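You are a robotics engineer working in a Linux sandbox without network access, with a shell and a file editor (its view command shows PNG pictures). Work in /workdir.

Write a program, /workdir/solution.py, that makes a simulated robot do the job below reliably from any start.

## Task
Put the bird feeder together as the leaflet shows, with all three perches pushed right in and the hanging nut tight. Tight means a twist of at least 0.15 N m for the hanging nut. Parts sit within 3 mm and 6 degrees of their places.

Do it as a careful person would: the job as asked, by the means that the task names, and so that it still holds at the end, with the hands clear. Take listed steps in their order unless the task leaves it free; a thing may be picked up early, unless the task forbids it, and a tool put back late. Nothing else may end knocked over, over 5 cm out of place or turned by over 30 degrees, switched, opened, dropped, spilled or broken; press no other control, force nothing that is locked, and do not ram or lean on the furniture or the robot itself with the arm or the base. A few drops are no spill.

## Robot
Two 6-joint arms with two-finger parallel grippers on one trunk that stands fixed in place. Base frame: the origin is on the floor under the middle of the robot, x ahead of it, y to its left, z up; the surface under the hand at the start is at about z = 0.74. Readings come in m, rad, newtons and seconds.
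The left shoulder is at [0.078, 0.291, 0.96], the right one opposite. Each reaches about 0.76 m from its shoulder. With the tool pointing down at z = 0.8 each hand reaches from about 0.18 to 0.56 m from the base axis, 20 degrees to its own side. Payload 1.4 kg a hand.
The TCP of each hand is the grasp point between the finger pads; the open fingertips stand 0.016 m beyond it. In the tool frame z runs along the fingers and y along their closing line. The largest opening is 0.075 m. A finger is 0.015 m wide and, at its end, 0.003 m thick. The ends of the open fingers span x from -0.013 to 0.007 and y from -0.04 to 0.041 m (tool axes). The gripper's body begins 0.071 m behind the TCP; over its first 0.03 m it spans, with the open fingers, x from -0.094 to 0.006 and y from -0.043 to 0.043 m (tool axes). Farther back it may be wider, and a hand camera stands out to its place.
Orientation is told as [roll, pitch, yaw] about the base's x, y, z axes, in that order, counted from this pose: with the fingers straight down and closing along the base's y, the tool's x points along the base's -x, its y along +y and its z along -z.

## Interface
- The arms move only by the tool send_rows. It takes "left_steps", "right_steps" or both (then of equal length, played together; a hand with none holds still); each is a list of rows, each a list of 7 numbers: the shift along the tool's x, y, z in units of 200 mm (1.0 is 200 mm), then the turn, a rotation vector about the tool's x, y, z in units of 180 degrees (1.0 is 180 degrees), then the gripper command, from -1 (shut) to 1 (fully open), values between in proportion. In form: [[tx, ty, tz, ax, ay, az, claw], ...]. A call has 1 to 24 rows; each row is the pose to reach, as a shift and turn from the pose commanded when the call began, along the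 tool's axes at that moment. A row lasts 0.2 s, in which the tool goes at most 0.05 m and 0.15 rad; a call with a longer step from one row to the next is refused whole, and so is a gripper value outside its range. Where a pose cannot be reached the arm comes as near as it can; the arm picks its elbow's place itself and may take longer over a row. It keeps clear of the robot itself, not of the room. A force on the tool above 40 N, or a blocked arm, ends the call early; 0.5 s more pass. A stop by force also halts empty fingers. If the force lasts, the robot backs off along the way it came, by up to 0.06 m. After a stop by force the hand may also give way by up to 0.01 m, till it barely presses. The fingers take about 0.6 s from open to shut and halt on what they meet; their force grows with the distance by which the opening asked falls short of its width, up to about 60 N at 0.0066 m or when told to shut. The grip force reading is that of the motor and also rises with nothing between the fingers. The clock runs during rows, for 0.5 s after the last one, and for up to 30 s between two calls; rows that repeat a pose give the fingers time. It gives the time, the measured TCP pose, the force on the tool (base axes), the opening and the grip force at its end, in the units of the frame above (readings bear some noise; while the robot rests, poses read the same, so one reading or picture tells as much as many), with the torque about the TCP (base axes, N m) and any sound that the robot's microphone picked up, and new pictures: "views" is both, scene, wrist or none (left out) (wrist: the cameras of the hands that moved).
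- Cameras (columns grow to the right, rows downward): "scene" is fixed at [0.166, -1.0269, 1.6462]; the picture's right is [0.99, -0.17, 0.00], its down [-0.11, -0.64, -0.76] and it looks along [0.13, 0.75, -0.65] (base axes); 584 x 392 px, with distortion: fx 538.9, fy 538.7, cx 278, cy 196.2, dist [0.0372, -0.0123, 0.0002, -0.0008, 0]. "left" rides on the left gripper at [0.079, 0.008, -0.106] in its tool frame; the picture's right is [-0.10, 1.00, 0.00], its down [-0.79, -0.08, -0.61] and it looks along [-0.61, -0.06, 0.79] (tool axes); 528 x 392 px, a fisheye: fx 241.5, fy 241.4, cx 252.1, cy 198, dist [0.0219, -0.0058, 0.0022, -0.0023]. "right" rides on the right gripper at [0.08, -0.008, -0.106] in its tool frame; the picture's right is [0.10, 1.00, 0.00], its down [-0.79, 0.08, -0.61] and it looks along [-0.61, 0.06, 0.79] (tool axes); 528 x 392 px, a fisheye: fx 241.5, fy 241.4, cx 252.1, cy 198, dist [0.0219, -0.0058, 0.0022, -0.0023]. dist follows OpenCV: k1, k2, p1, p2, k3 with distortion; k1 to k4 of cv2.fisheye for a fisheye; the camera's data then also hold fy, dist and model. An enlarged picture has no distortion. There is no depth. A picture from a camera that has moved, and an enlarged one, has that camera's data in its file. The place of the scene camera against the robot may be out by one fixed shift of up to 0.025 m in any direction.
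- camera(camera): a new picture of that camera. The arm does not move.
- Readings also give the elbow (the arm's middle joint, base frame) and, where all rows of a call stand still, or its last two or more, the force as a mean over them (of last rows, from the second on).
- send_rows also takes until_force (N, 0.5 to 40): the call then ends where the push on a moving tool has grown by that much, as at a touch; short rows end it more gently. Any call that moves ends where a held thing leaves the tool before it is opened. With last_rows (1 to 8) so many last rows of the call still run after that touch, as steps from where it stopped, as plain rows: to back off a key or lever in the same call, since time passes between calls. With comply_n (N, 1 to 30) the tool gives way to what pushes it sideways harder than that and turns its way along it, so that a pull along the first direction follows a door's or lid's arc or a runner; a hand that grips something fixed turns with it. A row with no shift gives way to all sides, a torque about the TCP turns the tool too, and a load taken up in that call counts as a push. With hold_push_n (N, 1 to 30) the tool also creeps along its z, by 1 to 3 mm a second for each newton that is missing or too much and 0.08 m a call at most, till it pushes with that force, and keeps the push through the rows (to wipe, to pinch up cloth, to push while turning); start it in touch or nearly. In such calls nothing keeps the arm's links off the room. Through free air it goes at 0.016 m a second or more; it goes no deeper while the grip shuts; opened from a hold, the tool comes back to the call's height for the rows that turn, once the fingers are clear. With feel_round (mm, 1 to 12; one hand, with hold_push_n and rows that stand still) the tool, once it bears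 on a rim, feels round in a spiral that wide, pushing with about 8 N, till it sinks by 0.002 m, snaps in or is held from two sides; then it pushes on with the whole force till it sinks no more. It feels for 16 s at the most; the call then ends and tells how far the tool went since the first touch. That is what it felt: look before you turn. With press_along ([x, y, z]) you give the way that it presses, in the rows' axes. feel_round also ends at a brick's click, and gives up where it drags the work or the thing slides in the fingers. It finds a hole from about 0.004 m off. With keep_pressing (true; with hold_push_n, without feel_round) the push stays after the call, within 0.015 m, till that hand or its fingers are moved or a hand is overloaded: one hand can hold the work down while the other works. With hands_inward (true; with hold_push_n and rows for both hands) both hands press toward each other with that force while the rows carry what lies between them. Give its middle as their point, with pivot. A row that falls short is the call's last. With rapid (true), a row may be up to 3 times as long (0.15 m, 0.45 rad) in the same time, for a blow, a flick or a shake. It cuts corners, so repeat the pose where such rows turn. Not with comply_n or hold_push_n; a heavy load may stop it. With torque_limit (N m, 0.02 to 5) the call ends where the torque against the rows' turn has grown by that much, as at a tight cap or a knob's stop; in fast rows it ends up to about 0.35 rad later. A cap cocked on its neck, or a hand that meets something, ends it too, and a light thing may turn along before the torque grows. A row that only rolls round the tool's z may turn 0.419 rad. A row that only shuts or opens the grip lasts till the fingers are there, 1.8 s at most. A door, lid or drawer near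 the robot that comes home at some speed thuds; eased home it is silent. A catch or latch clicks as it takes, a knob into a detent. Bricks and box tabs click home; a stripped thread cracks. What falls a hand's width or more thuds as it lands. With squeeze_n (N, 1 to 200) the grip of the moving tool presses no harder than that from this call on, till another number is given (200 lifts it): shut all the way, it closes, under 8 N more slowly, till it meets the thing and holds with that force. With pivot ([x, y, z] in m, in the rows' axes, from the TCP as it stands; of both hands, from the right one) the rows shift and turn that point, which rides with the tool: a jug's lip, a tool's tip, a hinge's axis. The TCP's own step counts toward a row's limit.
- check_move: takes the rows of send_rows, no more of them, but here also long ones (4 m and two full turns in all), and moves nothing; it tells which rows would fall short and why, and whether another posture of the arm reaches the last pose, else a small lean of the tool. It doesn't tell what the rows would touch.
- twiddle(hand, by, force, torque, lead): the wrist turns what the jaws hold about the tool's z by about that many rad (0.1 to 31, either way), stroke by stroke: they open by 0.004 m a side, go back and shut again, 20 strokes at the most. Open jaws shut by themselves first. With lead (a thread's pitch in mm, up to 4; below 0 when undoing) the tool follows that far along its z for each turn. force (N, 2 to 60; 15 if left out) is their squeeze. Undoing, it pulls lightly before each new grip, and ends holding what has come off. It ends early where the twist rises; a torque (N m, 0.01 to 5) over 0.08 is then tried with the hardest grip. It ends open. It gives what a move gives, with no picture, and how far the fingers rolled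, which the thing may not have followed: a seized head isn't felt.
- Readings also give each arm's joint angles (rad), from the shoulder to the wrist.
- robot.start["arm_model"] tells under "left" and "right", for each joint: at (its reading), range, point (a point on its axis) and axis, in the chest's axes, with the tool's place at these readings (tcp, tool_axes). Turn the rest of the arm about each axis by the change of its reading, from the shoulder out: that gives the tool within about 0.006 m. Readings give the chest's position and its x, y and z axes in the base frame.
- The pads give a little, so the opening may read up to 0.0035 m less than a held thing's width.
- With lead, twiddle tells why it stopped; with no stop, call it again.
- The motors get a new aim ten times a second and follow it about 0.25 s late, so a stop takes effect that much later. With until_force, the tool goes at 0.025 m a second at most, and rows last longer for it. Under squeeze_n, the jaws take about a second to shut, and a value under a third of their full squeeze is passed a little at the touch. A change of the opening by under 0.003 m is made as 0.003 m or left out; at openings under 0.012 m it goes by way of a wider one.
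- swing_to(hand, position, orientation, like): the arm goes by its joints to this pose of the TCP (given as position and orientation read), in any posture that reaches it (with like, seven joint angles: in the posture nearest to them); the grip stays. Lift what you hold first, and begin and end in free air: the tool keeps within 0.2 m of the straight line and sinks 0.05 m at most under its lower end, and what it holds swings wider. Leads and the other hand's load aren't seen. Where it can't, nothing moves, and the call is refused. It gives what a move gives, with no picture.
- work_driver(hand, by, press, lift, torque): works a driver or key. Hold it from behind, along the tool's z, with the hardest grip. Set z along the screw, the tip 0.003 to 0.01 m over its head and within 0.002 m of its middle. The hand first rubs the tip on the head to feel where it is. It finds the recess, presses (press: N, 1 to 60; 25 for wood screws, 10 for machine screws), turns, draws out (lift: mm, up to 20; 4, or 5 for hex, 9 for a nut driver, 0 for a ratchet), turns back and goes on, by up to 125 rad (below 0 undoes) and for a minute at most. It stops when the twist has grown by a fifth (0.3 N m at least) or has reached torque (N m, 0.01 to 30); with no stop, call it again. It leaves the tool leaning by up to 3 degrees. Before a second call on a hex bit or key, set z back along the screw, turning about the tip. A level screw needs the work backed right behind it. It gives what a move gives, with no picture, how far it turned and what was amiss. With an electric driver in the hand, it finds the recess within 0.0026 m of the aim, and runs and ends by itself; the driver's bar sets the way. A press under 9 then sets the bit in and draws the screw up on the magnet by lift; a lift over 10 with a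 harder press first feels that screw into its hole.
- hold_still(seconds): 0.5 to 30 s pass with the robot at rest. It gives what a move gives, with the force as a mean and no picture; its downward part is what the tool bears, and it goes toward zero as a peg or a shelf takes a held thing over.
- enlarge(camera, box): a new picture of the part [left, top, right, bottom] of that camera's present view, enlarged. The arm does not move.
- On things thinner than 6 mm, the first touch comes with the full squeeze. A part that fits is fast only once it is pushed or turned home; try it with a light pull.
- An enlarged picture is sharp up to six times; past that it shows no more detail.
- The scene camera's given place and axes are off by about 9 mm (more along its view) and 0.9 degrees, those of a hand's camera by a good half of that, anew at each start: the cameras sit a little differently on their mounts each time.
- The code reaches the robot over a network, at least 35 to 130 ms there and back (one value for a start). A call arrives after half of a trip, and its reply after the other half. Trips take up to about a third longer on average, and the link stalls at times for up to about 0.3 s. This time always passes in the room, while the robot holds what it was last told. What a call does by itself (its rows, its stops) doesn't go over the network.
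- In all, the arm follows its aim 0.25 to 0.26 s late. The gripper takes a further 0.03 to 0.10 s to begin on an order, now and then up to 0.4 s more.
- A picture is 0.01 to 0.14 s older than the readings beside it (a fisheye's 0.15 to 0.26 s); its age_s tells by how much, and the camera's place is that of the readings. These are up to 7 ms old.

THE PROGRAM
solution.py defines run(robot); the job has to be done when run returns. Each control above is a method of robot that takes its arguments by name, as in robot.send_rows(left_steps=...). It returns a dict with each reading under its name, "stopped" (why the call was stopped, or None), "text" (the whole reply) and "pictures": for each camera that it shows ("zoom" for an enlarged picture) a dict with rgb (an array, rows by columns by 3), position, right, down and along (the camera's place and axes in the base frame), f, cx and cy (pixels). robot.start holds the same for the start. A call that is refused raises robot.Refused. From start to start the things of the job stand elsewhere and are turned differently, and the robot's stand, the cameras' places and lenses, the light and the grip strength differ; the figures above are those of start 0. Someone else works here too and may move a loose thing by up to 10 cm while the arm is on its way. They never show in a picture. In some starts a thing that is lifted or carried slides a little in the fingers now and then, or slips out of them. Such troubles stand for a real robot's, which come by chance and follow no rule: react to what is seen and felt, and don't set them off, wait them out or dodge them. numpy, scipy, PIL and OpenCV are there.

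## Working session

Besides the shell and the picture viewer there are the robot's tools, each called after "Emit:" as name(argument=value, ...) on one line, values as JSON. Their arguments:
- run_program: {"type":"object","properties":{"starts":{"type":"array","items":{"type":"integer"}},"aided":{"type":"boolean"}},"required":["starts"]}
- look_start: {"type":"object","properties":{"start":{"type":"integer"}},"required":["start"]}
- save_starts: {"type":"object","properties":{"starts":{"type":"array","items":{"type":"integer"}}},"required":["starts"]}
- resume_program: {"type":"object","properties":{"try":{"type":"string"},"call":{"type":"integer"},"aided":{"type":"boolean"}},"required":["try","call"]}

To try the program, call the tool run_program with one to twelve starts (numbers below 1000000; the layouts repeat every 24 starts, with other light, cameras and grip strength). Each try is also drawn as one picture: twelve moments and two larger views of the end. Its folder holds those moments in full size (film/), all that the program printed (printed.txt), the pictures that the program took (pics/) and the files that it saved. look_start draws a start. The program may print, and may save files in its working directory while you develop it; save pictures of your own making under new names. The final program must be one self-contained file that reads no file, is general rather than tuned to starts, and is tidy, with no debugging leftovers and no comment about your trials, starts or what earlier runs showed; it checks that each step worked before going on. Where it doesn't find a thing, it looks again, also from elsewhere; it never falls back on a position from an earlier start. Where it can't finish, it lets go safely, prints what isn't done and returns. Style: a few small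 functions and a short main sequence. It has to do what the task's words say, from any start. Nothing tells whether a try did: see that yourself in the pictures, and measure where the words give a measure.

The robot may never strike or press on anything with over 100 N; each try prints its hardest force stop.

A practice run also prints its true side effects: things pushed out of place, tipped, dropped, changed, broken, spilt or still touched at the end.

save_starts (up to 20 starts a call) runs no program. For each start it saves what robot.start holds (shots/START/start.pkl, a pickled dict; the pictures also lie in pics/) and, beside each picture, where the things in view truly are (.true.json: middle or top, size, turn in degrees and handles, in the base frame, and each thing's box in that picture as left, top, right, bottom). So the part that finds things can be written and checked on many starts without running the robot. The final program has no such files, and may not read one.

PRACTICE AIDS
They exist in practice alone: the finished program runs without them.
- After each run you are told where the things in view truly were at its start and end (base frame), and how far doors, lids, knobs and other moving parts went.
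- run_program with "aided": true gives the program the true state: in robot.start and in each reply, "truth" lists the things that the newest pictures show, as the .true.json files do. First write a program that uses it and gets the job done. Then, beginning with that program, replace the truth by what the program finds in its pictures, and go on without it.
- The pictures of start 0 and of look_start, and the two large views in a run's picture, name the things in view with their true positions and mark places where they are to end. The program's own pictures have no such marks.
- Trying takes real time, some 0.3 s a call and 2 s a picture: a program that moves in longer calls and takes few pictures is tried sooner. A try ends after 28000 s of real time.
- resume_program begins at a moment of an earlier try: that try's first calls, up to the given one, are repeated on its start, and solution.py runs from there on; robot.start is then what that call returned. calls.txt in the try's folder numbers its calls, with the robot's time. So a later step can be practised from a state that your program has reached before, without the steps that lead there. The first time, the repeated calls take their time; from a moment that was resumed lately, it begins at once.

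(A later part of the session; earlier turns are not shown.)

```bash
cd /workdir && ls && wc -l src/*.py && cat dev/wrapper2.py && cmp solution.py keep/v2.py && echo same_as_v2 && cat dev/full.py
```

```text
__pycache__
build.py
dev
keep
last.sh
mont.py
ov.py
pics
pv.py
runs
shots
solution.py
src
start0
sum.sh
   292 src/a_geometry.py
   244 src/b_belief.py
   231 src/c_vision.py
   334 src/d_arm.py
   367 src/e_look.py
   342 src/f_handle.py
   317 src/g_perch.py
    72 src/h_job.py
  2199 total
import sys; sys.path.insert(0,'/workdir/dev')
import full
def run(robot):
    full.nut_drops(int(abs(robot.start['left_position'][0]*1e4+robot.start['left_force'][0]*70+robot.start['right_force'][2]*10)))
    full.main(robot)
same_as_v2
import sys; sys.path.insert(0,'/workdir/dev')
from harness import *
import harness
def truth(b):
    if not G.truth: return
    b.robot.camera(camera='scene'); T=G.truth; d=next((t for t in T if t['name']=='feeder dish'),None)
    if d: log('   truth',[(t['name'].split()[-1][:4],round(1e3*float(np.hypot(*np.subtract(t['centre'],d['centre'])[:2])),1),round(1e3*t['foot_top_z'][0]-749),t.get('tilt')) for t in T if np.hypot(*np.subtract(t['centre'],d['centre'])[:2])<.08 and 'board' not in t['name']])
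def trace(name,fmt=lambda *a:''):
    f=getattr(F,name)
    def g(*a,**k):
        log('>',name,fmt(*a)); return f(*a,**k)
    g.__name__=name; setattr(F,name,g)
trace('set_down',lambda a,p,g:'%s %s %s'%(a.side,p.kind.name,np.reshape(g,(-1,4,4))[0,:3,2:].T.round(2).tolist())); trace('grasp',lambda a,p,h:'%s %s'%(a.side,p.kind.name)); trace('enter'); trace('sweep',lambda b,w:[p.kind.name for p in w if not p.known]); trace('let_go'); trace('examine',lambda b,p:p.kind.name); trace('try_place',lambda a,p,x:'%s %s %s'%(a.side,p.kind.name,x) ); trace('pick_up_fallen',lambda b,p:'%s %s %s'%(p.kind.name,p.middle.round(3).tolist(),p.pose[:3,2])); trace('watch_across'); trace('confirm'); trace('push_home'); trace('tighten')
_tg=F.Arm.glide
def tglide(self,goal,*a):
    _tg(self,goal,*a); t=G.track
    if t: d=twist_between(SAME,inv(t.base.pose@t.frame)@t.part.pose)*U; d[:2]=(t.frame[:3,:3]@np.r_[d[:2],0])[[0,2] if abs(t.frame[2,2])<.5 else [0,1]]; log('   sink want %.1f'%(1e3*(inv(t.base.pose@t.frame)@goal@t.part.local)[2,3]),d.round(1),G.reply[self.side+'_force'])
F.Arm.glide=tglide; G.track=None
_sink=F.Track.sink
def sink(self,stop):
    d=twist_between(SAME,inv(self.base.pose@self.frame)@self.part.pose)*U; log('   sink from',d.round(1),'doubt %.2f'%(1e3*doubt_across(self.part,self.base)))
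    G.track=self
    try: r=_sink(self,stop)
    finally: G.track=None
    if not r: log('   sink failed')
    return r
F.Track.sink=sink
_home=F.is_home
def home(a,p,s):
    r=_home(a,p,s); log('   perch out %.1f'%(1e3*norm(p.local[:2,3])-30)); return r
F.is_home=home
_prep=F.prepare
def prep(b,part,plan,*a):
    t=time.time(); r=_prep(b,part,plan,*a); log('> plan',part.kind.name,r[0].side,'%.2f'%plan(0)[0],'%ds'%(time.time()-t)); return r
F.prepare=prep
_send=F.Arm.send
def send(self,aims,loaded,**k):
    r=_send(self,aims,loaded,**k); f=G.reply[self.side+'_force']
    if r or norm(f)>14: log('   force',self.side[0],f,G.reply[self.side+'_wrist_torque'])
    return r
F.Arm.send=send
_grip=F.Arm.grip
def grip(self,gap,*a):
    _grip(self,gap,*a)
    if a: log('   grip',self.side[0],self.gap,G.reply[self.side+'_force'])
F.Arm.grip=grip
def say(*s):
    s=' '.join(map(str,s))
    log('!!',s); print(G.n,s)
    e=sys.exc_info()[2]
    if e: log('   at',[(x.name,x.lineno) for x in traceback.extract_tb(e) if 'feeder' in x.filename])
F.print=say; G.moves=False
_att=F.attempt
def att(action,b,*a):
    if a:
        mark('s%d'%G.step)
        if G.chaos: G.chaos()
    r=_att(action,b,*a); truth(b); return r
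F.attempt=att
def job(b,first,last):
    if first<0: F.attempt(F.survey,b); F.attempt(F.find_parts,b); report(b)
    for G.step,(step,part) in list(enumerate(F.steps(b)))[max(first,0):last]:
        if not F.attempt(F.do_step,b,step,part): say('not done: '+part.kind.name); break
    F.attempt(F.free_hands,b); mark('end')
def main(robot,ck=None,last=None):
    t=time.time(); b=begin(robot,ck and glob.glob('/workdir/runs/%s*/ck_s%d.pkl'%ck)[0]); guarded(job,b,ck[1] if ck else -1,last); log('END %ds'%(time.time()-t),{k:(v[0],int(v[1])) for k,v in G.cost.items()},'cpu %d'%time.process_time())
trace('find_lugs')
_wig=F.Track.wiggle
def wig(self,stop):
    log('   wiggle'); return _wig(self,stop)
F.Track.wiggle=wig
def spoil_collar():
    init=F.Track.__init__
    def f(self,arm,part,*a):
        init(self,arm,part,*a)
        if part.kind is COLLAR: self.frame=self.frame@spin(Z,3*DEG)
    F.Track.__init__=f
_seat=F.check_seat
def seat(a,p,*k):
    r=_seat(a,p,*k); log('   seat',p.kind.name,(r*1e3).round(1)); return r
F.check_seat=seat
_probe=F.Track.probe
def probe(self,*a):
    log('   probe'); r=_probe(self,*a); log('   probe',r,(self.aside[:3,3]*1e3).round(1)); return r
F.Track.probe=probe
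def where(b,part):
    if not G.truth: return
    b.robot.camera(camera='scene'); T=[t for t in G.truth if t['name'].split()[-1]==part.kind.name]
    if T: t=min(T,key=lambda t:norm(t['centre']-part.middle)); log('   TRUE',t['name'],t['centre'],t.get('tilt'),'believed',part.known,part.middle.round(3).tolist(),'tilt %.0f'%(np.arccos(part.pose[2,2].clip(-1,1))/DEG))
G.drop=None; G.chaos=None
_send2=F.Arm.send
def send2(self,aims,loaded,**k):
    j=G.drop(self,aims) if G.drop and self.held else None
    if j is not None and j is not False:
        G.drop=None; j=len(aims)//2 if j is True else j; part=next(p for p in self.held if p.parent is self); gripped=self.gripped; self.gripped=0
        if j: _send2(self,aims[:j],True)
        log('!! injected drop',part.kind.name,'from dish',((part.middle-G.bench.dish.pose[:3,3])*1e3).round())
        self.claw=min(1,2*(self.gap+.006)/OPEN-1); _send2(self,(aims[j:]+aims[-1:]*3)[:3],True); self.claw=-1; self.gripped=gripped
        try: return _send2(self,[self.aim]*4,True)
        finally: where(G.bench,part)
    return _send2(self,aims,loaded,**k)
F.Arm.send=send2
def near_dish(r,skip=0.0):
    "drops the part once it is within r of the dish's axis and has gone skip further"
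    gone=[0.0]
    def f(arm,aims):
        part=next(p for p in arm.held if p.parent is arm)
        if part.kind is DISH or part.picked_at is None: return None
        P=apply(arm.pose_at(array([arm.joints]+list(aims)))@part.local,part.kind.middle[None])[:,0]
        for j in range(1,len(P)):
            if gone[0] or norm((P[j]-G.bench.dish.middle)[:2])<r:
                gone[0]+=1e-6+norm(P[j]-P[j-1])
                if gone[0]>skip: return j
    return f
def chaos(seed,steps=range(8)):
    def arm_it():
        d=np.random.default_rng(seed*100+G.step); G.drop=near_dish(d.uniform(.02,.13),d.choice([0,0,d.uniform(0,.06)])) if G.step in steps else None
    G.chaos=arm_it
_ff=F.follow_feeder
def ff(arm):
    t=time.time(); r=_ff(arm); log('   dragged %.1f  %.1fs'%(r/DEG,time.time()-t)); return r
F.follow_feeder=ff
def chaos2(seed):
    steps=((0,1,2,7),(3,5,6,7),(0,1,4,6))[seed%3]
    def arm_it():
        d=np.random.default_rng(seed*100+G.step); G.drop=near_dish(d.uniform(.015,.10),d.choice([0,0,d.uniform(0,.06),d.uniform(0,.12)])) if G.step in steps else None
    G.chaos=arm_it
def rel_error(b):
    "believed minus true place of a held perch against the dish, mm"
    T=G.truth or []; d=next((t for t in T if t['name']=='feeder dish'),None)
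    for p in b.perches:
        if isinstance(p.parent,F.Arm) and norm((p.middle-b.dish.middle)[:2])<.12:
            t=min((t for t in T if t['name']=='perch'),key=lambda t:norm(t['centre']-p.middle),default=None)
            if d and t and norm(t['centre']-p.middle)<.03:
                log('      ERR rel',(1e3*((p.middle-b.dish.middle)-(array(t['centre'])-d['centre']))).round(1),'collar',(twist_between(SAME,b.collar.local)*U).round(1),'doubt %.2f'%(1e3*doubt_across(p,b.collar)))
_look=F.look
def look_(arm,part):
    r=_look(arm,part); rel_error(arm.bench); return r
F.look=look_

_ts=F.tenon_shows
def ts(arm,perch):
    _sample=F.sample; got=[]
    def smp(*a,**k):
        r=_sample(*a,**k); got.append((r,a[1])); return r
    _ph=F.photograph; pics=[]
    def ph(*a,**k):
        r=_ph(*a,**k); pics.append(r); got.clear(); return r
    F.sample,F.photograph=smp,ph
    try: r=_ts(arm,perch)
    finally: F.sample,F.photograph=_sample,_ph
    if got:
        v,px=got[-1]; v=v[0,:,1]; log('!! tenon',bool(r),'n',len(v),'median %.2f'%np.median(v),np.percentile(v,[10,90]).round(2))
        im=np.ascontiguousarray(np.clip(pics[-1].rgb,0,255).astype(np.uint8))
        for u in np.reshape(px,(-1,2)): cv2.circle(im,tuple(np.round(u).astype(int).tolist()),1,(255,0,0),-1)
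        cv2.imwrite('tenon_%04d.jpg'%G.n,im[...,::-1])
    else: log('!! tenon',bool(r),'too few points')
    return r
F.tenon_shows=ts
_hm=F.has_moved
def hm(dish,arm,joints,sighting):
    r=_hm(dish,arm,joints,sighting); log('!! has_moved',r,((arm.pose_at(joints)@arm.camera.local@sighting-dish.pose)[:3,3]*1e3).round(1),'joints',((arm.joints-joints)*1e3).round()); return r
F.has_moved=hm
trace('make_room',lambda b,p,h:p.kind.name)
def miss_socket(steps=(2,3,4),up=.012):
    "the first approach of a perch goes too high"
    _enter=F.enter
    def enter(track,meet,depth,marks):
        if track.part.kind is PERCH and G.step in steps and G.step not in G.missed:
            G.missed.add(G.step); _sink=track.sink; first=track.aside
            def sink(stop):
                del track.sink; track.aside=first@shift(track.up,up); log('!! injected miss')
                track.settle(meet+.003,1.5*MM); r=track.sink(stop); track.aside=first; return r
            track.sink=sink
        return _enter(track,meet,depth,marks)
    G.missed=set(); F.enter=enter

_send3=F.Arm.send
def send3(self,aims,loaded,**k):
    q0,a0=self.joints.copy(),self.aim.copy()
    try: return _send3(self,aims,loaded,**k)
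    finally:
        if G.logf:
            with open('sends.pkl','ab') as h: pickle.dump(dict(n=G.n,side=self.side,q0=q0,a0=a0,aims=np.array(aims),q1=self.joints.copy(),a1=self.aim.copy(),loaded=bool(loaded),burden=self.burden,friction=self.friction(self.joints),force=G.reply.get(self.side+'_force'),angles=G.reply.get(self.side+'_joint angles'),held=len(self.held),who=[f.name for f in traceback.extract_stack()[-8:-1]]),h)
F.Arm.send=send3
def nut_drops(seed,count=2):
    "drops the nut near the feeder several times, and makes the first final push need a turn"
    d=np.random.default_rng(seed); left=[count]; _stack=F.stack
    def make(r):
        def f(arm,aims):
            part=next(p for p in arm.held if p.parent is arm)
            if part.kind is not NUT: return None
            P=apply(arm.pose_at(array([arm.joints]+list(aims)))@part.local,part.kind.middle[None])[:,0]
            for j in range(1,len(P)):
                if norm((P[j]-G.bench.dish.middle)[:2])<r and P[j,2]>BOARD+.12: left[0]-=1; return j
        return f
    _pick=F.pick
    def pick(arm,part,*a):
        _pick(arm,part,*a); G.drop=make(d.uniform(.045,.11)) if part.kind is NUT and left[0]>0 else None
    F.pick=pick
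    _pp=F.plan_push; n=[2]
    def pp(b,p):
        r=_pp(b,p)
        if G.step==9 and n[0]>0: n[0]-=1; return (0,)+r[1:]
        if G.step>=9: log('   push mark %.2f'%r[0])
        return r
    F.plan_push=pp
trace('turn_feeder')
```

```bash
cd /workdir && cat src/h_job.py src/g_perch.py
```

```text
# ---------------------------------------------------------------- the job

def free_hands(bench):
    """Puts back what a hand still holds, and takes both hands away."""
    for arm in sorted(bench.arms, key=lambda arm: len(arm.held)):
        for part in [part for part in arm.held if part.parent is arm]:
            goals = free_places(bench, part, any_spots(bench))[:40] if part.picked_at is None else part.picked_at
            set_down(arm, part, goals)
        if arm.clearance(arm.joints[None])[0] < 0.005:
            arm.grip(min(arm.gap + 0.02, OPEN))
            with suppress(Trouble):
                arm.withdraw()
        park(arm)
    park(*bench.arms)


def lower_and_open(bench):
    """The last resort: brings what a hand holds straight down until it touches, and lets go of it."""
    for arm in bench.arms:
        if arm.held:
            drop = min(apply(part.pose, part.kind.skin)[:, 2].min() for part in arm.held) - BOARD
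            path = arm.line(shift(Z, -drop) @ arm.pose)
            arm.follow(path[np.isfinite(path).all(1)], 0.3, until_force=6)
            let_go(arm, next(part for part in arm.held if part.parent is arm), None)


def do_step(bench, step, part):
    if any(arm.held for arm in bench.arms):
        take_stock(bench, [bench.dish])
    free_hands(bench)
    take_stock(bench, bench.parts)
    for fallen in bench.parts * 3:
        if is_amiss(bench, fallen):
            pick_up_fallen(bench, fallen)
    step(bench, part)


def attempt(action, bench, *details):
    """Tries an action several times, by and by asking for an easier layout, and where it was cramped
    with less room to spare; tells whether it worked."""
    bench.slack, bench.left.shunned, bench.right.shunned = 0.0, [], []
    for bench.good in [0.15] * 4 + [0.25] * 3 + [0.35] * 3:
        try:
            action(bench, *details)
            return True
        except Trouble as why:
            print("trouble:", why)
            bench.slack = min(bench.slack + 1.5 * MM * isinstance(why, Cramped), 3 * MM)
            for arm in bench.arms:
                arm.shunned += [] if isinstance(why, Slip) else [arm.joints]
    return False


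def steps(bench):
    """The leaflet's steps; at the end the perches are pushed home once more."""
    perches = [(fit_perch, perch) for perch in bench.perches]
    return [(stack, bench.cone), (stack, bench.collar), *perches, (stack, bench.tube), (stack, bench.roof),
            (stack, bench.nut), (tighten, bench.nut), *perches]


def run(robot):
    bench = Bench(robot)
    ready = attempt(survey, bench) and attempt(find_parts, bench)
    to_do = steps(bench)
    while ready and to_do and attempt(do_step, bench, *to_do[0]):
        to_do.pop(0)
    if not attempt(free_hands, bench):
        attempt(lower_and_open, bench)
    for step, part in to_do:
        print("not done: %s (%s)" % (step.__name__.replace("_", " "), part.kind.name))


# ---------------------------------------------------------------- fitting parts

HOME, MOUTH = 30 * MM, 48 * MM                     # how far out a tenon's tip is when home, and a socket's mouth

# Heights over the board at which a part meets its fit, is let go, and sits.
HEIGHTS = {kind: array(heights) * MM for kind, heights in {
    CONE: (182, 52, 13.5), COLLAR: (26, 13.5, 13.5), TUBE: (72.5, 63.5, 63.5), ROOF: (168, 139.5, 139.5),
    NUT: (182, 178, 178)}.items()}
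NUT_SEAT, PITCH = 172.3 * MM, 1 * MM
EYE_GRIP = Grip(tip_grips(25, (0, -10), pi / 2), spin(Z, angles(24)), 5.1, 40, 35)


def doubt_across(part, base):
    """How unsure the part's place against its base is, across its own axis."""
    rows = (both(part.pose).T @ part.seen_from(base))[:2]
    return np.sqrt(np.linalg.eigvalsh(rows @ part.belief.cov @ rows.T).max())


def tenon_shows(arm, perch):
    """Whether the tenon of a held perch is not hidden by a green socket."""
    allow_slide(perch, 1)
    look(arm, perch)
    picture, pose = photograph(arm, perch), inv(arm.camera.pose) @ perch.pose
    side = np.arctan2(*inv(pose)[1::-1, 3]) + np.linspace(-0.6, 0.6, 5)
    points = apply(pose, array([(4.1 * np.cos(a), 4.1 * np.sin(a), z) for a in side for z in range(2, 10)]) * MM)
    for solids, at in [(PERCH.solids, perch.pose), *arm.solids()]:
        points = points[first_hit(solids, inv(arm.camera.pose) @ at, np.zeros(3), points) > 1]
    return len(points) > 4 and np.median(sample(features(picture.rgb), picture.pixels(points[None]))[0, :, 1]) < 0.25


def enter(track, meet, depth, marks):
    """Brings a held part onto or into its base at this height, and so much deeper. It looks at the part and at
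    these marks, with the other hand too if need be; where the part bears on a rim or goes past its socket,
    it backs off and tries again."""
    arm, part, eyes = track.arm, track.part, [track.arm]
    for attempt in range(5):
        track.settle(meet + 0.007, 1.5 * MM)
        allow_slide(part, 1)
        seen = []
        for eye in eyes:
            look(eye, part)
            seen += [look(eye, mark) for mark in marks]
        if attempt in (1, 3) or attempt == 0 and (doubt_across(part, track.base) > 0.6 * MM or not any(seen)):
            arm.other.grip(0)
            point = apply(track.base.pose @ track.frame, Z * (meet + 0.007))
            if watch_across(arm.other, point, part.pose[:3, 2], 0.6 if part.kind is PERCH else 0.1):
                eyes = [arm, arm.other]
                arm.other.allow_play()
                seen += [look(arm.other, mark) for mark in marks]
                look(arm.other, part)
        if False in seen and not any(seen):
            raise Trouble("cannot see the feeder")
        track.settle(meet + 0.003, 0.7 * MM)
        if track.sink(meet - depth) or track.wiggle(meet - depth) or track.probe(meet + 0.003, meet - depth):
            if part.kind is not PERCH or not (tenon_shows(arm, part) or track.astray > 7 * MM):
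                return
            arm.glide(shift(part.pose[:3, 2], meet + 0.007 - track.height) @ arm.pose, 0.25)
            allow_slide(part, 3)
            arm.allow_play()
        arm.bench.dish.loosen(spread(1, 1, 0, 0, 0, 1))
    raise Trouble("the %s does not go in" % part.kind.name)


def confirm(arm, part, marks):
    """Looks at a part on the feeder, from elsewhere too if need be; tells whether it is where it is believed.
    A perch is looked at from its side."""
    axis = part.pose[:3, 2] * (part.kind is PERCH)
    for steep in (0.7, 0.4) if axis.any() else (None, 0.7, 0.3):
        if steep is None or watch(arm, part.middle, lambda joints, ways, distances: -3 * (
                abs(ways @ axis) + abs(ways[:, 2] - steep) + abs(distances - 0.22)) - 0.2 * norm(joints - arm.joints)):
            if [look(arm, thing) for thing in marks + [part]][-1]:
                return True
    return False


def check_seat(arm, part, marks, limits):
    """Makes sure that a part is within these limits of its seat, where it is believed, and gives how far off it is.
    One that was felt to go home need not show there, if it shows nowhere else."""
    base, seat, felt = part.parent, part.local, part.known
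    part.known = True
    if not confirm(arm, part, marks):
        part.lose()
        if not sweep(arm.bench, [part]):
            if not felt:
                raise Trouble("cannot find the " + part.kind.name)
            print("not sure: the %s was felt to go home, but does not show there" % part.kind.name)
            part.place(base, seat, spread(1, 1, 1, 2, 2, 5))
        part.attach(base)
    off = inv(seat) @ part.local
    twisted = part.kind is COLLAR and abs(wrap(turned(Z, X, off[:3, 0]), COLLAR.period)) > 7 * DEG
    askew = twisted or off[2, 2] < np.cos(9 * DEG)
    part.known, part.strayed = True, bool(askew or (abs(off[:3, 3]) > limits).any())
    if part.strayed:
        part.attach(None)
        raise Trouble("the %s is not in its place" % part.kind.name)
    part.seated = part.kind not in (PERCH, NUT)
    return off[:3, 3]


def plan_perch(bench, perch, detour):
    taken = [other.local[:3, 2] for other in bench.perches if other.parent is bench.collar]
    way = shift(Z, array([MOUTH + 0.012, HOME]))
    return best((*plan_carry(bench, perch, bench.collar.pose @ socket @ way, detour), socket)
                for socket in SOCKETS if all(axis @ socket[:3, 2] < 0.5 for axis in taken))


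def fit_perch(bench, perch):
    collar = bench.collar
    if perch.parent is not collar:
        arm, hold, socket = prepare(bench, perch, lambda detour: plan_perch(bench, perch, detour))
        pick(arm, perch, hold)
        track = Track(arm, perch, collar, socket, [MOUTH + 0.012, HOME])
        watch_near(arm, collar.middle + 0.02 * Z, track.tool(MOUTH))
        if not any([look(arm, part) for part in (collar, bench.dish)]):
            raise Trouble("cannot see the feeder")
        arm.travel(track.tool(MOUTH + 0.017))
        with suppress(Slip):
            enter(track, MOUTH, MOUTH - HOME - 0.004, [collar, bench.dish])
            arm.glide(track.tool(HOME), 0.25, 0 * Z)
            arm.press(-4 * perch.pose[:3, 2])
        let_go(arm, perch, collar)
        if is_home(arm, perch, socket):
            return
    push_home(bench, perch)


def is_home(arm, perch, socket):
    """Measures whether a perch that has just been pushed is right in."""
    bench = arm.bench
    perch.place(bench.collar, socket @ shift(Z, HOME), spread(0.4, 0.4, 3, 3, 3, 0.1), socket @ shift(Z, MOUTH - 0.004))
    bench.dish.loosen(spread(1.5, 1.5, 0, 0, 0, 1))
    return check_seat(arm, perch, [bench.collar], array([4, 4, 15]) * MM)[2] < 2 * MM


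def beyond(perch, gap):
    return frame(apply(perch.pose, Z * (74 * MM + gap)))


def plan_push(bench, perch):
    """The mark, the arm, and the tool's pose against the fingertips, for pushing on the end of a perch."""
    inward = -perch.pose[:3, 2]
    tools = hand_poses(0 * Z, angles(18), np.arange(-0.9, 0.7, 0.25), (-0.5, 0, 0.5)) @ shift(Z, -0.01)
    tools = tools[(tools[:, :3, 2] @ inward > -0.3) & (tools[:, :3, 0] @ inward > -0.4)]
    ways = array([beyond(perch, 0.02), beyond(perch, 0)]) @ tools[:, None]
    marks = [arm.rate(ways, [0], perch) for arm in bench.arms]
    return best((row.max(), arm, tools[row.argmax()]) for row, arm in zip(marks, bench.arms))


def push_home(bench, perch):
    """Pushes on the end of a perch with shut fingertips; the perches fit loosely, and work their way out in time."""
    for _ in range(4 * bench.nut.rides_on(bench.dish)):
        if plan_push(bench, perch)[0] == 0:
            turn_feeder(bench)
    mark, arm, tool = plan_push(bench, perch)
    arm.grip(0)
    if mark > 0:
        arm.travel(beyond(perch, 0.02) @ tool)
        perch.loosen(spread(0, 0, 2, 0, 0, 0), perch.local)
        if not any([look(arm, part) for part in (bench.dish, perch)]):
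            raise Trouble("cannot see the feeder")
        arm.settle(beyond(perch, 0.013) @ tool, 2 * MM)
        arm.glide(shift(Z, MM) @ beyond(perch, -1.5 * MM) @ tool, 0.15)
        arm.press(-2.5 * perch.pose[:3, 2])
        arm.glide(beyond(perch, 0.02) @ tool)
    if not is_home(arm, perch, max(SOCKETS, key=lambda socket: socket[:3, 2] @ perch.local[:3, 2])):
        raise Trouble("a perch does not go right in")


def plan_stack(bench, part, detour):
    return plan_carry(bench, part, bench.dish.pose @ shift(Z, np.linspace(OVER, HEIGHTS[part.kind][1], 3)), detour)


def plan_turning(bench):
    """The mark, the arm, and the tool's pose against the nut at the start of half a turn clockwise."""
    way = bench.dish.pose @ shift(Z, HEIGHTS[NUT][2]) @ spin(Z, -np.linspace(0, pi, 7))
    rated = [(rate_ways(arm, bench.nut, way, EYE_GRIP.poses, EYE_GRIP), arm) for arm in bench.arms]
    return best((marks.max(), arm, chain(EYE_GRIP.turns, EYE_GRIP.poses)[marks.argmax()]) for marks, arm in rated)


def last_steps(bench):
    """How well the nut can be put on and turned, and the perches be pushed, where the feeder stands."""
    mark = min(1, 2 * plan_turning(bench)[0])
    for perch in bench.perches:
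        mark = mark and min(mark, 0.02 + 3 * plan_push(bench, perch)[0])
    return mark and min(mark, 8 * plan_stack(bench, bench.nut, 0.2)[0])


def stack(bench, part):
    dish, (_, stop, seat) = bench.dish, HEIGHTS[part.kind]
    if part.rides_on(dish):
        return
    arm, hold = prepare(bench, part, lambda detour: plan_stack(bench, part, detour),
                        lambda: last_steps(bench) if part in (bench.roof, bench.nut) else 1)
    if part is bench.collar:
        find_lugs(arm)
    pick(arm, part, hold)
    base = bench.collar if part is bench.tube else dish
    track = Track(arm, part, base, shift(Z, -FLOOR * (base is not dish)), np.linspace(OVER, stop, 3))
    marks = [other for other in (bench.collar, bench.roof, dish) if other.rides_on(dish)]
    watch_near(arm, bench.rod.pose[:3, 3] - 0.06 * Z, track.tool(OVER))
    if not any([look(arm, other) for other in marks + [bench.rod]]):
        raise Trouble("cannot see the feeder")
    arm.travel(track.tool(OVER + 0.006))
    try:
        with suppress(Slip):
            lower(track, marks)
    except Trouble:
        arm.glide(track.tool(OVER + 0.006))
        raise
    let_go(arm, part, base)
    turn = turned(Z, X, part.local[:3, 0]) if part is bench.nut else turned(Z, X, track.frame[:3, 0])
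    part.place(base, frame(track.frame[:3, 3] + Z * seat, Z * turn), spread(0.6, 0.6, 2, 1.5, 1.5, 3))
    check_seat(arm, part, marks[-1:], 4.5 * MM)


def lower(track, marks):
    """Brings a held part from over the rod down to where it is let go."""
    arm, part, (meet, stop, _) = track.arm, track.part, HEIGHTS[track.part.kind]
    if meet < 0.1:
        allow_slide(part, 1)
        look(arm, part)
        arm.glide(track.tool(meet + 0.025))
    enter(track, meet, min(meet - stop, 0.012), marks + [arm.bench.rod] * int(meet > 0.1))
    if stop < meet - 0.013:
        park(arm.other)
        arm.glide(track.tool(stop + 0.008), 0.3)
        if not track.sink(stop):
            raise Trouble("the %s does not go down" % part.kind.name)


def follow_feeder(arm):
    """Finds by the perches how far the feeder has been turned clockwise, short of a third of a turn."""
    dish, before, picture = arm.bench.dish, arm.bench.dish.local, photograph(arm)
    dish.loosen(spread(1, 1, 0, 0, 0, 3))
    for perch in arm.bench.perches:
        perch.loosen(spread(0, 0, 0.7, 0, 0, 0))
    for dish.local in before @ spin(Z, -angles(30)[:10]):
        if any(measure(arm, perch, picture) for perch in arm.bench.perches):
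            return turned(Z, dish.local[:3, 0], before[:3, 0])
    dish.local = before
    return 0.0


class Strokes:
    """Half turns of the nut by its eye. The hand's turn counts clockwise from its first pose against the nut."""

    def __init__(self, bench):
        self.dish, self.roof, self.nut = bench.dish, bench.roof, bench.nut
        mark, self.arm, self.first = plan_turning(bench)
        if mark == 0:
            raise Cramped("cannot reach the nut's eye")

    def tool(self, turn):
        return self.dish.pose @ shift(Z, self.nut.local[2, 3]) @ spin(Z, -turn) @ self.first

    def reached(self, pose):
        return turned(Z, pose[:3, 1], self.tool(pi / 2)[:3, 1]) + pi / 2

    def swing(self, turn, **options):
        poses = self.tool(np.linspace(self.reached(self.arm.pose), turn, 40))
        return self.arm.follow(self.arm.joints_for(poses), **options)

    def begin(self):
        """Brings the open fingers round the eye."""
        arm = self.arm
        arm.grip(EYE_GRIP.gap)
        arm.travel(arm.pose_at(arm.way_out(self.tool(np.linspace(0, pi, 7)))[-1]))
        if not [look(arm, part) for part in (self.nut, self.roof)][-1]:
            raise Trouble("cannot see the feeder")
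        arm.follow(arm.way_out([self.tool(self.reached(arm.pose))])[::-1], 0.3)

    def stroke(self, longest, push):
        """Turns the nut, pressing it down; tells whether the wrist felt it tight or the heavy feeder turned along."""
        arm, nut = self.arm, self.nut
        start = (turned(Z, nut.local[:3, 0], self.first[:3, 1]) + 0.3) % pi - 0.3
        self.swing(start)
        look(arm, self.roof)
        arm.settle(self.tool(start), 1.2 * MM)
        arm.grip(0, EYE_GRIP.squeeze)
        if not EYE_GRIP.holds(arm):
            raise Trouble("missed the nut's eye")
        stopped = self.swing(min(pi, start + longest), push=-push * Z, torque_limit=0.3)
        end = self.reached(arm.pose)
        arm.grip(EYE_GRIP.gap)
        dragged = follow_feeder(arm)
        self.first = spin(Z, dragged) @ self.first
        height = max(nut.local[2, 3] - PITCH * (end - start) / 2 / pi, NUT_SEAT)
        nut.place(self.dish, frame(Z * height, Z * (turned(Z, X, self.first[:3, 1]) - end)),
                  spread(0.2, 0.2, 1, 0.2, 0.2, 5))
        return stopped or dragged > 20 * DEG

    def finish(self):
        way = self.arm.way_out(self.tool(np.linspace(0, pi, 7)))
        self.swing(self.reached(self.arm.pose_at(way[0])))
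        self.arm.follow(way, 0.3)


def tighten(bench, nut):
    """Turns the nut until it seems tight, and bears that out with a short stroke that presses down harder."""
    strokes = Strokes(bench)
    strokes.begin()
    tight = any(strokes.stroke(2 * pi, 4) and strokes.stroke(0.7, 10) for _ in range(18))
    strokes.finish()
    confirm(strokes.arm, nut, [bench.roof])
    if not tight or nut.local[2, 3] > NUT_SEAT + 2.5 * MM:
        raise Trouble("the nut does not get tight")


def turn_feeder(bench):
    """Turns the whole feeder a little by its tight nut, taking half of its weight."""
    strokes = Strokes(bench)
    strokes.begin()
    strokes.stroke(0.7, -FEEDER_WEIGHT / 2)
    strokes.finish()
    park(strokes.arm)
```

```bash
cd /workdir && cat src/f_handle.py
```

```text
# ---------------------------------------------------------------- handling

ROUND = spin(Z, angles(18))
FEEDER_WEIGHT = 10                                 # in newtons; the loose parts weigh next to nothing
OVER = ROD_TOP + 7 * MM                            # the height over the board at which a part clears the rod


class Grip:
    """Ways to hold a part: poses of the tool in its frame, turns that leave it the same, width, squeeze,
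    how much wider the fingers open, poses that are second best, and poses for a part that has fallen over."""

    def __init__(self, poses, turns, width, squeeze, slack=22, makeshift=(), righting=()):
        self.poses, self.worth = array([*poses, *makeshift]), np.repeat([1, 0.4], [len(poses), len(makeshift)])
        self.righting = array([*poses, *righting])
        self.turns, self.width, self.squeeze = turns, width * MM, squeeze
        self.gap = min((width + slack) * MM, OPEN)

    def holds(self, arm):
        return arm.claw == -1 and abs(arm.gap - self.width + 0.001) < 0.004


def tip_grips(heights, tilts, yaws=0.0, across=SAME):
    """Poses of the tool that hold with the ends of the fingers at these heights of a part's axis."""
    return chain(shift(Z, array(heights) * MM), across, hand_poses(0 * Z, yaws, array(tilts) * DEG), shift(Z, -0.01))


def side_grips(heights, tilts):
    """Tip grips in which the hand leans toward the part's x, with its camera on top or below."""
    return np.vstack([tip_grips(heights, tilts), tip_grips(heights, -array(tilts), pi)])


GRIPS = {
    DISH: Grip(tip_grips((160, 177), (-30, -15, 0), angles(18)), SAME[None], 6, 60,
               makeshift=tip_grips(181.5, (-10, 0), angles(18))),
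    CONE: Grip(np.vstack([tip_grips(9.5, (12, 16, 20)), tip_grips(11, (-10, -25))]), ROUND, 38, 35,
               righting=[*side_grips((6, 10), (30, 40, 50, 65, 75, 85, 95, 110, 135)), *tip_grips(12, (25, 40, 50))]),
    COLLAR: Grip(tip_grips(46, (-30, 12, 16, 20), angles(18)[:6]), THIRDS, 56, 55,
                 righting=side_grips((30, 46), (45, 60, 75, 90, 135))),
    PERCH: Grip(tip_grips(49.5, (-25, -15, -5, 5, 12), pi, inv(LYING)), spin(Z, angles(36)), 12, 60, 8,
                np.vstack([tip_grips(49.5, (-10, 0), 0, inv(LYING)),
                           tip_grips(49.5, (-10, 0, 12, 24), pi, inv(LYING))]) @ shift(Z, -0.004)),
    TUBE: Grip(tip_grips((55, 70), (-55, -40, -25, -10)), ROUND, 54.6, 20, righting=side_grips(55, (45, 60, 75))),
    ROOF: Grip(tip_grips(26, (-45, -30, -15, 0, 12)), ROUND, 25.2, 45),
    NUT: Grip(tip_grips(6, (-130, -110, -95, -80, -70, 70, 90, 110, 130)), ROUND, 26, 45, 18,
              righting=side_grips(6, (25, 40))),
}


def rate_ways(arm, part, way, holds, grip=None):
    """The marks for bringing a part along a way, for each turn and hold."""
    grip = grip or GRIPS[part.kind]
    return arm.rate(way @ (grip.turns[:, None] @ holds)[:, :, None], [grip.gap, grip.width], part)


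def approach(tools, length):
    """These poses of the tool, drawn back as steeply as the pads allow."""
    across = tools[..., :3, 1]
    return frame(unit(Z - across * across[..., 2:]) * length) @ tools


def to_lift(bench, part, least=0.045):
    """How far a part has to be lifted, to be off the rod if it is on it."""
    on_rod = part is not bench.dish and norm((part.middle - bench.dish.middle)[:2]) < 0.02
    return max(least, (BOARD + OVER + 0.004 - part.pose[2, 3]) * on_rod)


def rate_grasps(arm, part, holds):
    """The marks for taking a part where it is, for each turn and hold."""
    grip = GRIPS[part.kind]
    tools = part.pose @ grip.turns[:, None] @ holds
    lifts = np.linspace(to_lift(arm.bench, part), 0, int(to_lift(arm.bench, part) / 0.06) + 2)
    return arm.rate(np.stack([approach(tools, lift) for lift in lifts], 2), [grip.gap, grip.width], part)


def from_over(pose):
    return shift(Z, array([0.045, 0])) @ pose


def plan_carry(bench, part, way, detour=0.0):
    """The mark, arm and hold for picking a part up and bringing it along a way. A hold that can only be taken
    after the part has been moved counts with the share `detour`."""
    plans, holds = [], GRIPS[part.kind].poses
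    ends = [rate_ways(arm, part, way, holds).max(0) * GRIPS[part.kind].worth for arm in bench.arms]
    for arm, marks in zip(bench.arms, array(ends)):
        if marks.any():
            marks[marks > 0] *= rate_grasps(arm, part, holds[marks > 0]).max(0)
        plans.append((marks.max(), arm, holds[marks.argmax()]))
    if detour * np.max(ends) > best(plans)[0]:
        lifted = max(rate_grasps(arm, part, holds).max() for arm in bench.arms)
        plans.append((detour * np.max(ends) * lifted ** 0.3, None, None))
    return best(plans)


def open_for(arm, part, joints):
    """Opens the fingers round a part, a little wider than they need if there is room in this posture."""
    gaps = np.minimum(GRIPS[part.kind].gap + array([0, 0.005, 0.01]), OPEN)
    arm.grip(max(gaps, key=lambda gap: gap + min(3 * (arm.clearance(joints[None], [gap], part)[0] - 0.002), 0)))


def look_roof_too(arm, part):
    """Looks at a part, and at the roof if that is on it and so hides much of it; tells whether either shows."""
    return any([look(arm, thing) for thing in [part] + [arm.bench.roof] * (arm.bench.roof.parent is part)])


def grasp(arm, part, hold):
    """Shuts the hand on a part."""
    grip, marks = GRIPS[part.kind], rate_grasps(arm, part, hold[None])
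    if not marks.any():
        raise Cramped("the %s arm cannot reach the %s" % (arm.side, part.kind.name))
    hold, planned = grip.turns[marks.argmax()] @ hold, part.pose
    open_for(arm, part, arm.joints_for(part.pose @ hold))
    arm.travel(approach(part.pose @ hold, 0.045))
    for length in (0.02, 0):
        if not look_roof_too(arm, part) or abs(twist_between(planned, part.pose)[5]) > 20 * DEG:
            raise Trouble("the %s is not as it was" % part.kind.name)
        arm.settle(approach(part.pose @ hold, length), 1.3 * MM + 0.1 * length)
    arm.grip(0, grip.squeeze)
    if not grip.holds(arm):
        raise Trouble("missed the " + part.kind.name)
    part.picked_at, arm.gripped = None if part.strayed else part.pose, arm.gap
    part.place(arm, inv(hold), spread(0.1, 0.4, 0.1, 1, 0.1, 1))
    allow_slide(part, 2)


def allow_slide(part, size):
    """Allows that a held part has slid by some millimetres, and as many degrees, between the pads."""
    part.loosen(spread(*size * array([1, 0.1, 1, 0.3, 1.3, 0.3])), shift(Z, 0.01))
    part.loosen(spread(0, 0, 0, 0, 0, 1.3 * size * bool(part.kind.period)), part.local)


def pick(arm, part, hold, lift=0.045):
    grasp(arm, part, hold)
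    arm.bear(FEEDER_WEIGHT * (part.kind is DISH))
    arm.settle(shift(Z, to_lift(arm.bench, part, lift)) @ arm.pose, 3 * MM)
    if not look_roof_too(arm, part):
        raise Trouble("lost the " + part.kind.name)


class Track:
    """A straight way of a held part along the z of a frame fixed on another part; stations are heights on it."""

    def __init__(self, arm, part, base, frames, stations):
        self.arm, self.part, self.base, grip = arm, part, base, GRIPS[part.kind]
        ways = base.pose @ chain(frames, grip.turns)[:, None] @ shift(Z, array(stations))
        marks = arm.rate(ways @ inv(part.local), [grip.gap, grip.width], part, 4 * MM)
        if marks.max() == 0:
            raise Cramped("the %s arm cannot bring the %s there" % (arm.side, part.kind.name))
        self.frame = chain(frames, grip.turns)[marks.argmax()]
        self.up = (base.pose @ self.frame)[2, :3] * [1, 1, 0]
        self.aside = shift(self.up, 0.8 * MM)      # a level part dips as it starts to move

    def tool(self, height, sway=SAME):
        return self.base.pose @ self.frame @ shift(Z, height) @ self.aside @ sway @ inv(self.part.local)

    @property
    def height(self):
        return (inv(self.base.pose @ self.frame) @ self.part.pose)[2, 3]

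    @property
    def astray(self):
        return norm((inv(self.base.pose @ self.frame) @ self.part.pose)[:2, 3])

    def settle(self, height, within):
        self.arm.settle(self.tool(height), within, self.part.local[:3, 3], self.part.pose[:3, 2])

    def sink(self, stop):
        """Goes down in short steps as long as the part follows; tells whether it got there."""
        for k, height in enumerate(np.r_[np.arange(self.height - 0.006, stop, -0.006), stop - 0.002, stop - 0.003]):
            self.arm.glide(self.tool(height), 0.25, -min(k, 1) * self.part.pose[:3, 2])
            if self.height < stop + 0.001 or self.height > height + 0.0045:
                break
        return self.height < stop + 0.002

    def wiggle(self, stop):
        """Presses lightly while it leads the part round in a spiral, and turns a keyed one to and fro;
        tells whether the part then goes down."""
        t = np.linspace(0, 1, 100)
        spiral = 2.5 * MM * np.sin(pi * t ** 1.5) * np.exp(8j * pi * t)
        turns = np.sin(6 * pi * t) * 3.5 * DEG * (self.part.kind is COLLAR)
        poses = self.tool(self.height, frame(np.c_[spiral.real, spiral.imag, 0 * t], np.outer(turns, Z)))
        self.arm.follow(self.arm.joints_for(poses), 0.25, -3.5 * self.part.pose[:3, 2], rows=28)
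        return self.sink(stop)

    def probe(self, start, stop):
        """Tries again from this height, a little aside or turned; tells whether the part went down anywhere."""
        first, ring = self.aside, np.arctan2(self.up[1], self.up[0]) + array([0, 1, -1, 2, -2, 3]) * pi / 3
        asides = frame(2.7 * MM * np.c_[np.cos(ring), np.sin(ring), 0 * ring])
        for aside in spin(Z, array([2.5, -2.5, 5, -5]) * DEG) if self.part.kind is COLLAR else asides:
            self.arm.glide(self.tool(start), 0.25, 0 * Z)
            self.aside = first @ aside
            self.settle(start, MM)
            if self.sink(stop):
                return True
        self.aside = first
        return False


def let_go(arm, part, parent):
    arm.bear(0)
    part.attach(parent)
    open_for(arm, part, arm.joints)
    arm.withdraw()


def look_over(arm, parts):
    """Looks at parts that stand together, from half above; tells whether the first was seen."""
    watch_over(arm, parts[0].middle * [1, 1, 0] + Z * (BOARD + 0.04))
    return [look(arm, part) for part in parts][0]


def find_lugs(arm):
    """Looks closely at the lugs, which alone show how the dish is turned."""
    dish, lugs = arm.bench.dish, arm.bench.lugs
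    if look_over(arm, [dish]) and (picture := photograph(arm, lugs)):
        dish.loosen(spread(0, 0, 0, 0, 0, 3))
        measure(arm, lugs, picture, [lugs.pose])
        dish.local, lugs.local = lugs.pose, SAME


def set_down(arm, part, goals):
    """Sets a held part down at the easiest of these poses."""
    grip = GRIPS[part.kind]
    goals = chain(goals, grip.turns)
    marks = arm.rate(from_over(goals[:, None]) @ inv(part.local), [grip.gap, grip.width], part, 4 * MM)
    goal = goals[marks.argmax()]
    arm.travel(shift(Z, 0.02) @ goal @ inv(part.local))
    allow_slide(part, 2)
    look_roof_too(arm, part)
    arm.settle(shift(Z, 0.009) @ goal @ inv(part.local), 2 * MM)
    arm.glide(shift(Z, -0.002) @ goal @ inv(part.local), 0.15)
    let_go(arm, part, None)
    part.rest_again(5)
    part.strayed = False
    if not look_over(arm, [other for other in (arm.bench.collar,) if other.parent is part] + [part]):
        part.lose()
        take_stock(arm.bench, [part])


def any_spots(bench):
    return bench.dice.uniform([bench.board[0, 0], -0.35, -pi], [bench.board[1, 0], 0.35, pi], (900, 3))


def spots_near(bench, spot):
    return bench.dice.normal(spot, [0.02, 0.02, 0.25], (25, 3))


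def free_places(bench, part, spots, tilt=None):
    """The poses for those spots (x, y, yaw) at which a part, with all that rides on it, would stand free on the board:
    at rest, or at this tilt."""
    rest = part.kind.lying(np.arccos(part.kind.rest[2, 2]) if tilt is None else tilt)
    load = [other for other in bench.parts if other.known and other.rides_on(part)]
    skin = apply(rest @ inv(part.pose), np.vstack([apply(other.pose, other.kind.skin) for other in load]))
    skin = np.vstack([skin * [share, share, 1] for share in (0.3, 0.65, 1)])
    on_board = (abs(spots[:, :2] - bench.board.mean(0)) < BOARD_SIZE / 2 - 0.6 * part.kind.bulk[0][1] - 0.015).all(1)
    poses = frame(spots[on_board] * [1, 1, 0] + Z * BOARD, spots[on_board] * Z)
    standing = apply(poses, skin[skin[:, 2] < 0.09])
    room = np.minimum(bench.distance(standing, load, room=False), bench.distance(standing + 0.03 * Z, load))
    return poses[room.min(1, initial=1) > 0.012] @ rest


def arrange(bench, part, mark):
    """Moves a part to the place on the board that gets the best mark, unless its mark is good already."""
    here, spots, top, chosen = part.local, any_spots(bench), 1.5 * mark(), None
    for _ in range(3 * int(top < 1.5 * bench.good)):
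        for goal in free_places(bench, part, spots)[:120]:
            part.local = goal
            worth = mark()
            part.local = here
            if worth > top:
                ease, arm, hold = plan_carry(bench, part, from_over(goal))
                if worth * ease ** 0.3 > top:
                    top, chosen = worth * ease ** 0.3, (arm, hold, goal)
        spots = spots_near(bench, spot_of(chosen[2], part.kind)) if chosen else any_spots(bench)
    if chosen:
        arm, hold, goal = chosen
        pick(arm, part, hold, 0.02)
        set_down(arm, part, goal)
        park(arm)


def make_room(bench, part, holds):
    """Moves away what keeps both hands from taking a part by one of these holds."""
    def mark():
        return max(rate_grasps(arm, part, holds).max() for arm in bench.arms)

    for other in sorted(bench.parts, key=lambda other: norm((other.middle - part.middle)[:2])):
        if other is part or other.parent or mark() > 0:
            continue
        here, other.local = other.local, shift(Z, -1) @ other.local
        helps = mark() > 0
        other.local = here
        if helps:
            arrange(bench, other, mark)


def is_amiss(bench, part):
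    """Whether a part has fallen over, or into the dish."""
    tilt = np.arccos(np.clip(part.pose[2, 2], -1, 1)) - np.arccos(part.kind.rest[2, 2])
    in_dish = norm((part.middle - bench.dish.middle)[:2]) < 0.08
    return part.strayed and not part.parent and (abs(tilt) > 10 * DEG or in_dish)


def pick_up_fallen(bench, part):
    """Sets a part that is amiss back on the board: at rest, or leaning so little that it rights itself,
    or else at least in a better place to do so."""
    kind, holds, plans = part.kind, GRIPS[part.kind].righting, []
    make_room(bench, part, holds)
    takes = [rate_grasps(arm, part, holds).max(0) for arm in bench.arms]
    leans = [lean * DEG for lean in (20, 35, 50) if kind.rest is SAME and lean < 25 + 30 * (kind in (CONE, ROOF))]
    for rank, tilt in enumerate([None, *leans, *(fall for fall in kind.falls if kind.rest is SAME and abs(fall) > 1)]):
        for goal in free_places(bench, part, any_spots(bench), tilt)[:40]:
            for arm, take in zip(bench.arms, takes):
                if take.any():
                    marks = rate_ways(arm, part, from_over(goal), holds[take > 0]).max(0) * take[take > 0]
                    worth = marks.max() * 0.4 ** rank / (1 + 3 * norm(goal[:2, 3] - part.middle[:2]))
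                    plans.append((worth, arm, holds[take > 0][marks.argmax()], goal))
    if not any(plan[0] for plan in plans):
        raise Cramped("cannot pick up the fallen " + kind.name)
    _, arm, hold, goal = best(plans)
    pick(arm, part, hold)
    set_down(arm, part, goal)
    park(arm)


def prepare(bench, part, plan, outlook=lambda: 1):
    """Moves the feeder, and then the part, if that makes for a better plan; gives the plan.
    With its roof on, the feeder can only be held by the very tip of its rod, and is moved only if it has to be."""
    def feeder_mark():
        return (ahead := outlook()) and ahead * plan(0.15)[0]

    roofed = bench.roof.rides_on(bench.dish)
    if not roofed:
        make_room(bench, part, GRIPS[part.kind].poses)
    if not roofed or feeder_mark() == 0:
        arrange(bench, bench.dish, feeder_mark)
    arrange(bench, part, lambda: plan(0)[0])
    mark, *how = plan(0)
    if mark == 0 or outlook() == 0:
        raise Cramped("there is no room or reach for the " + part.kind.name)
    return how
```

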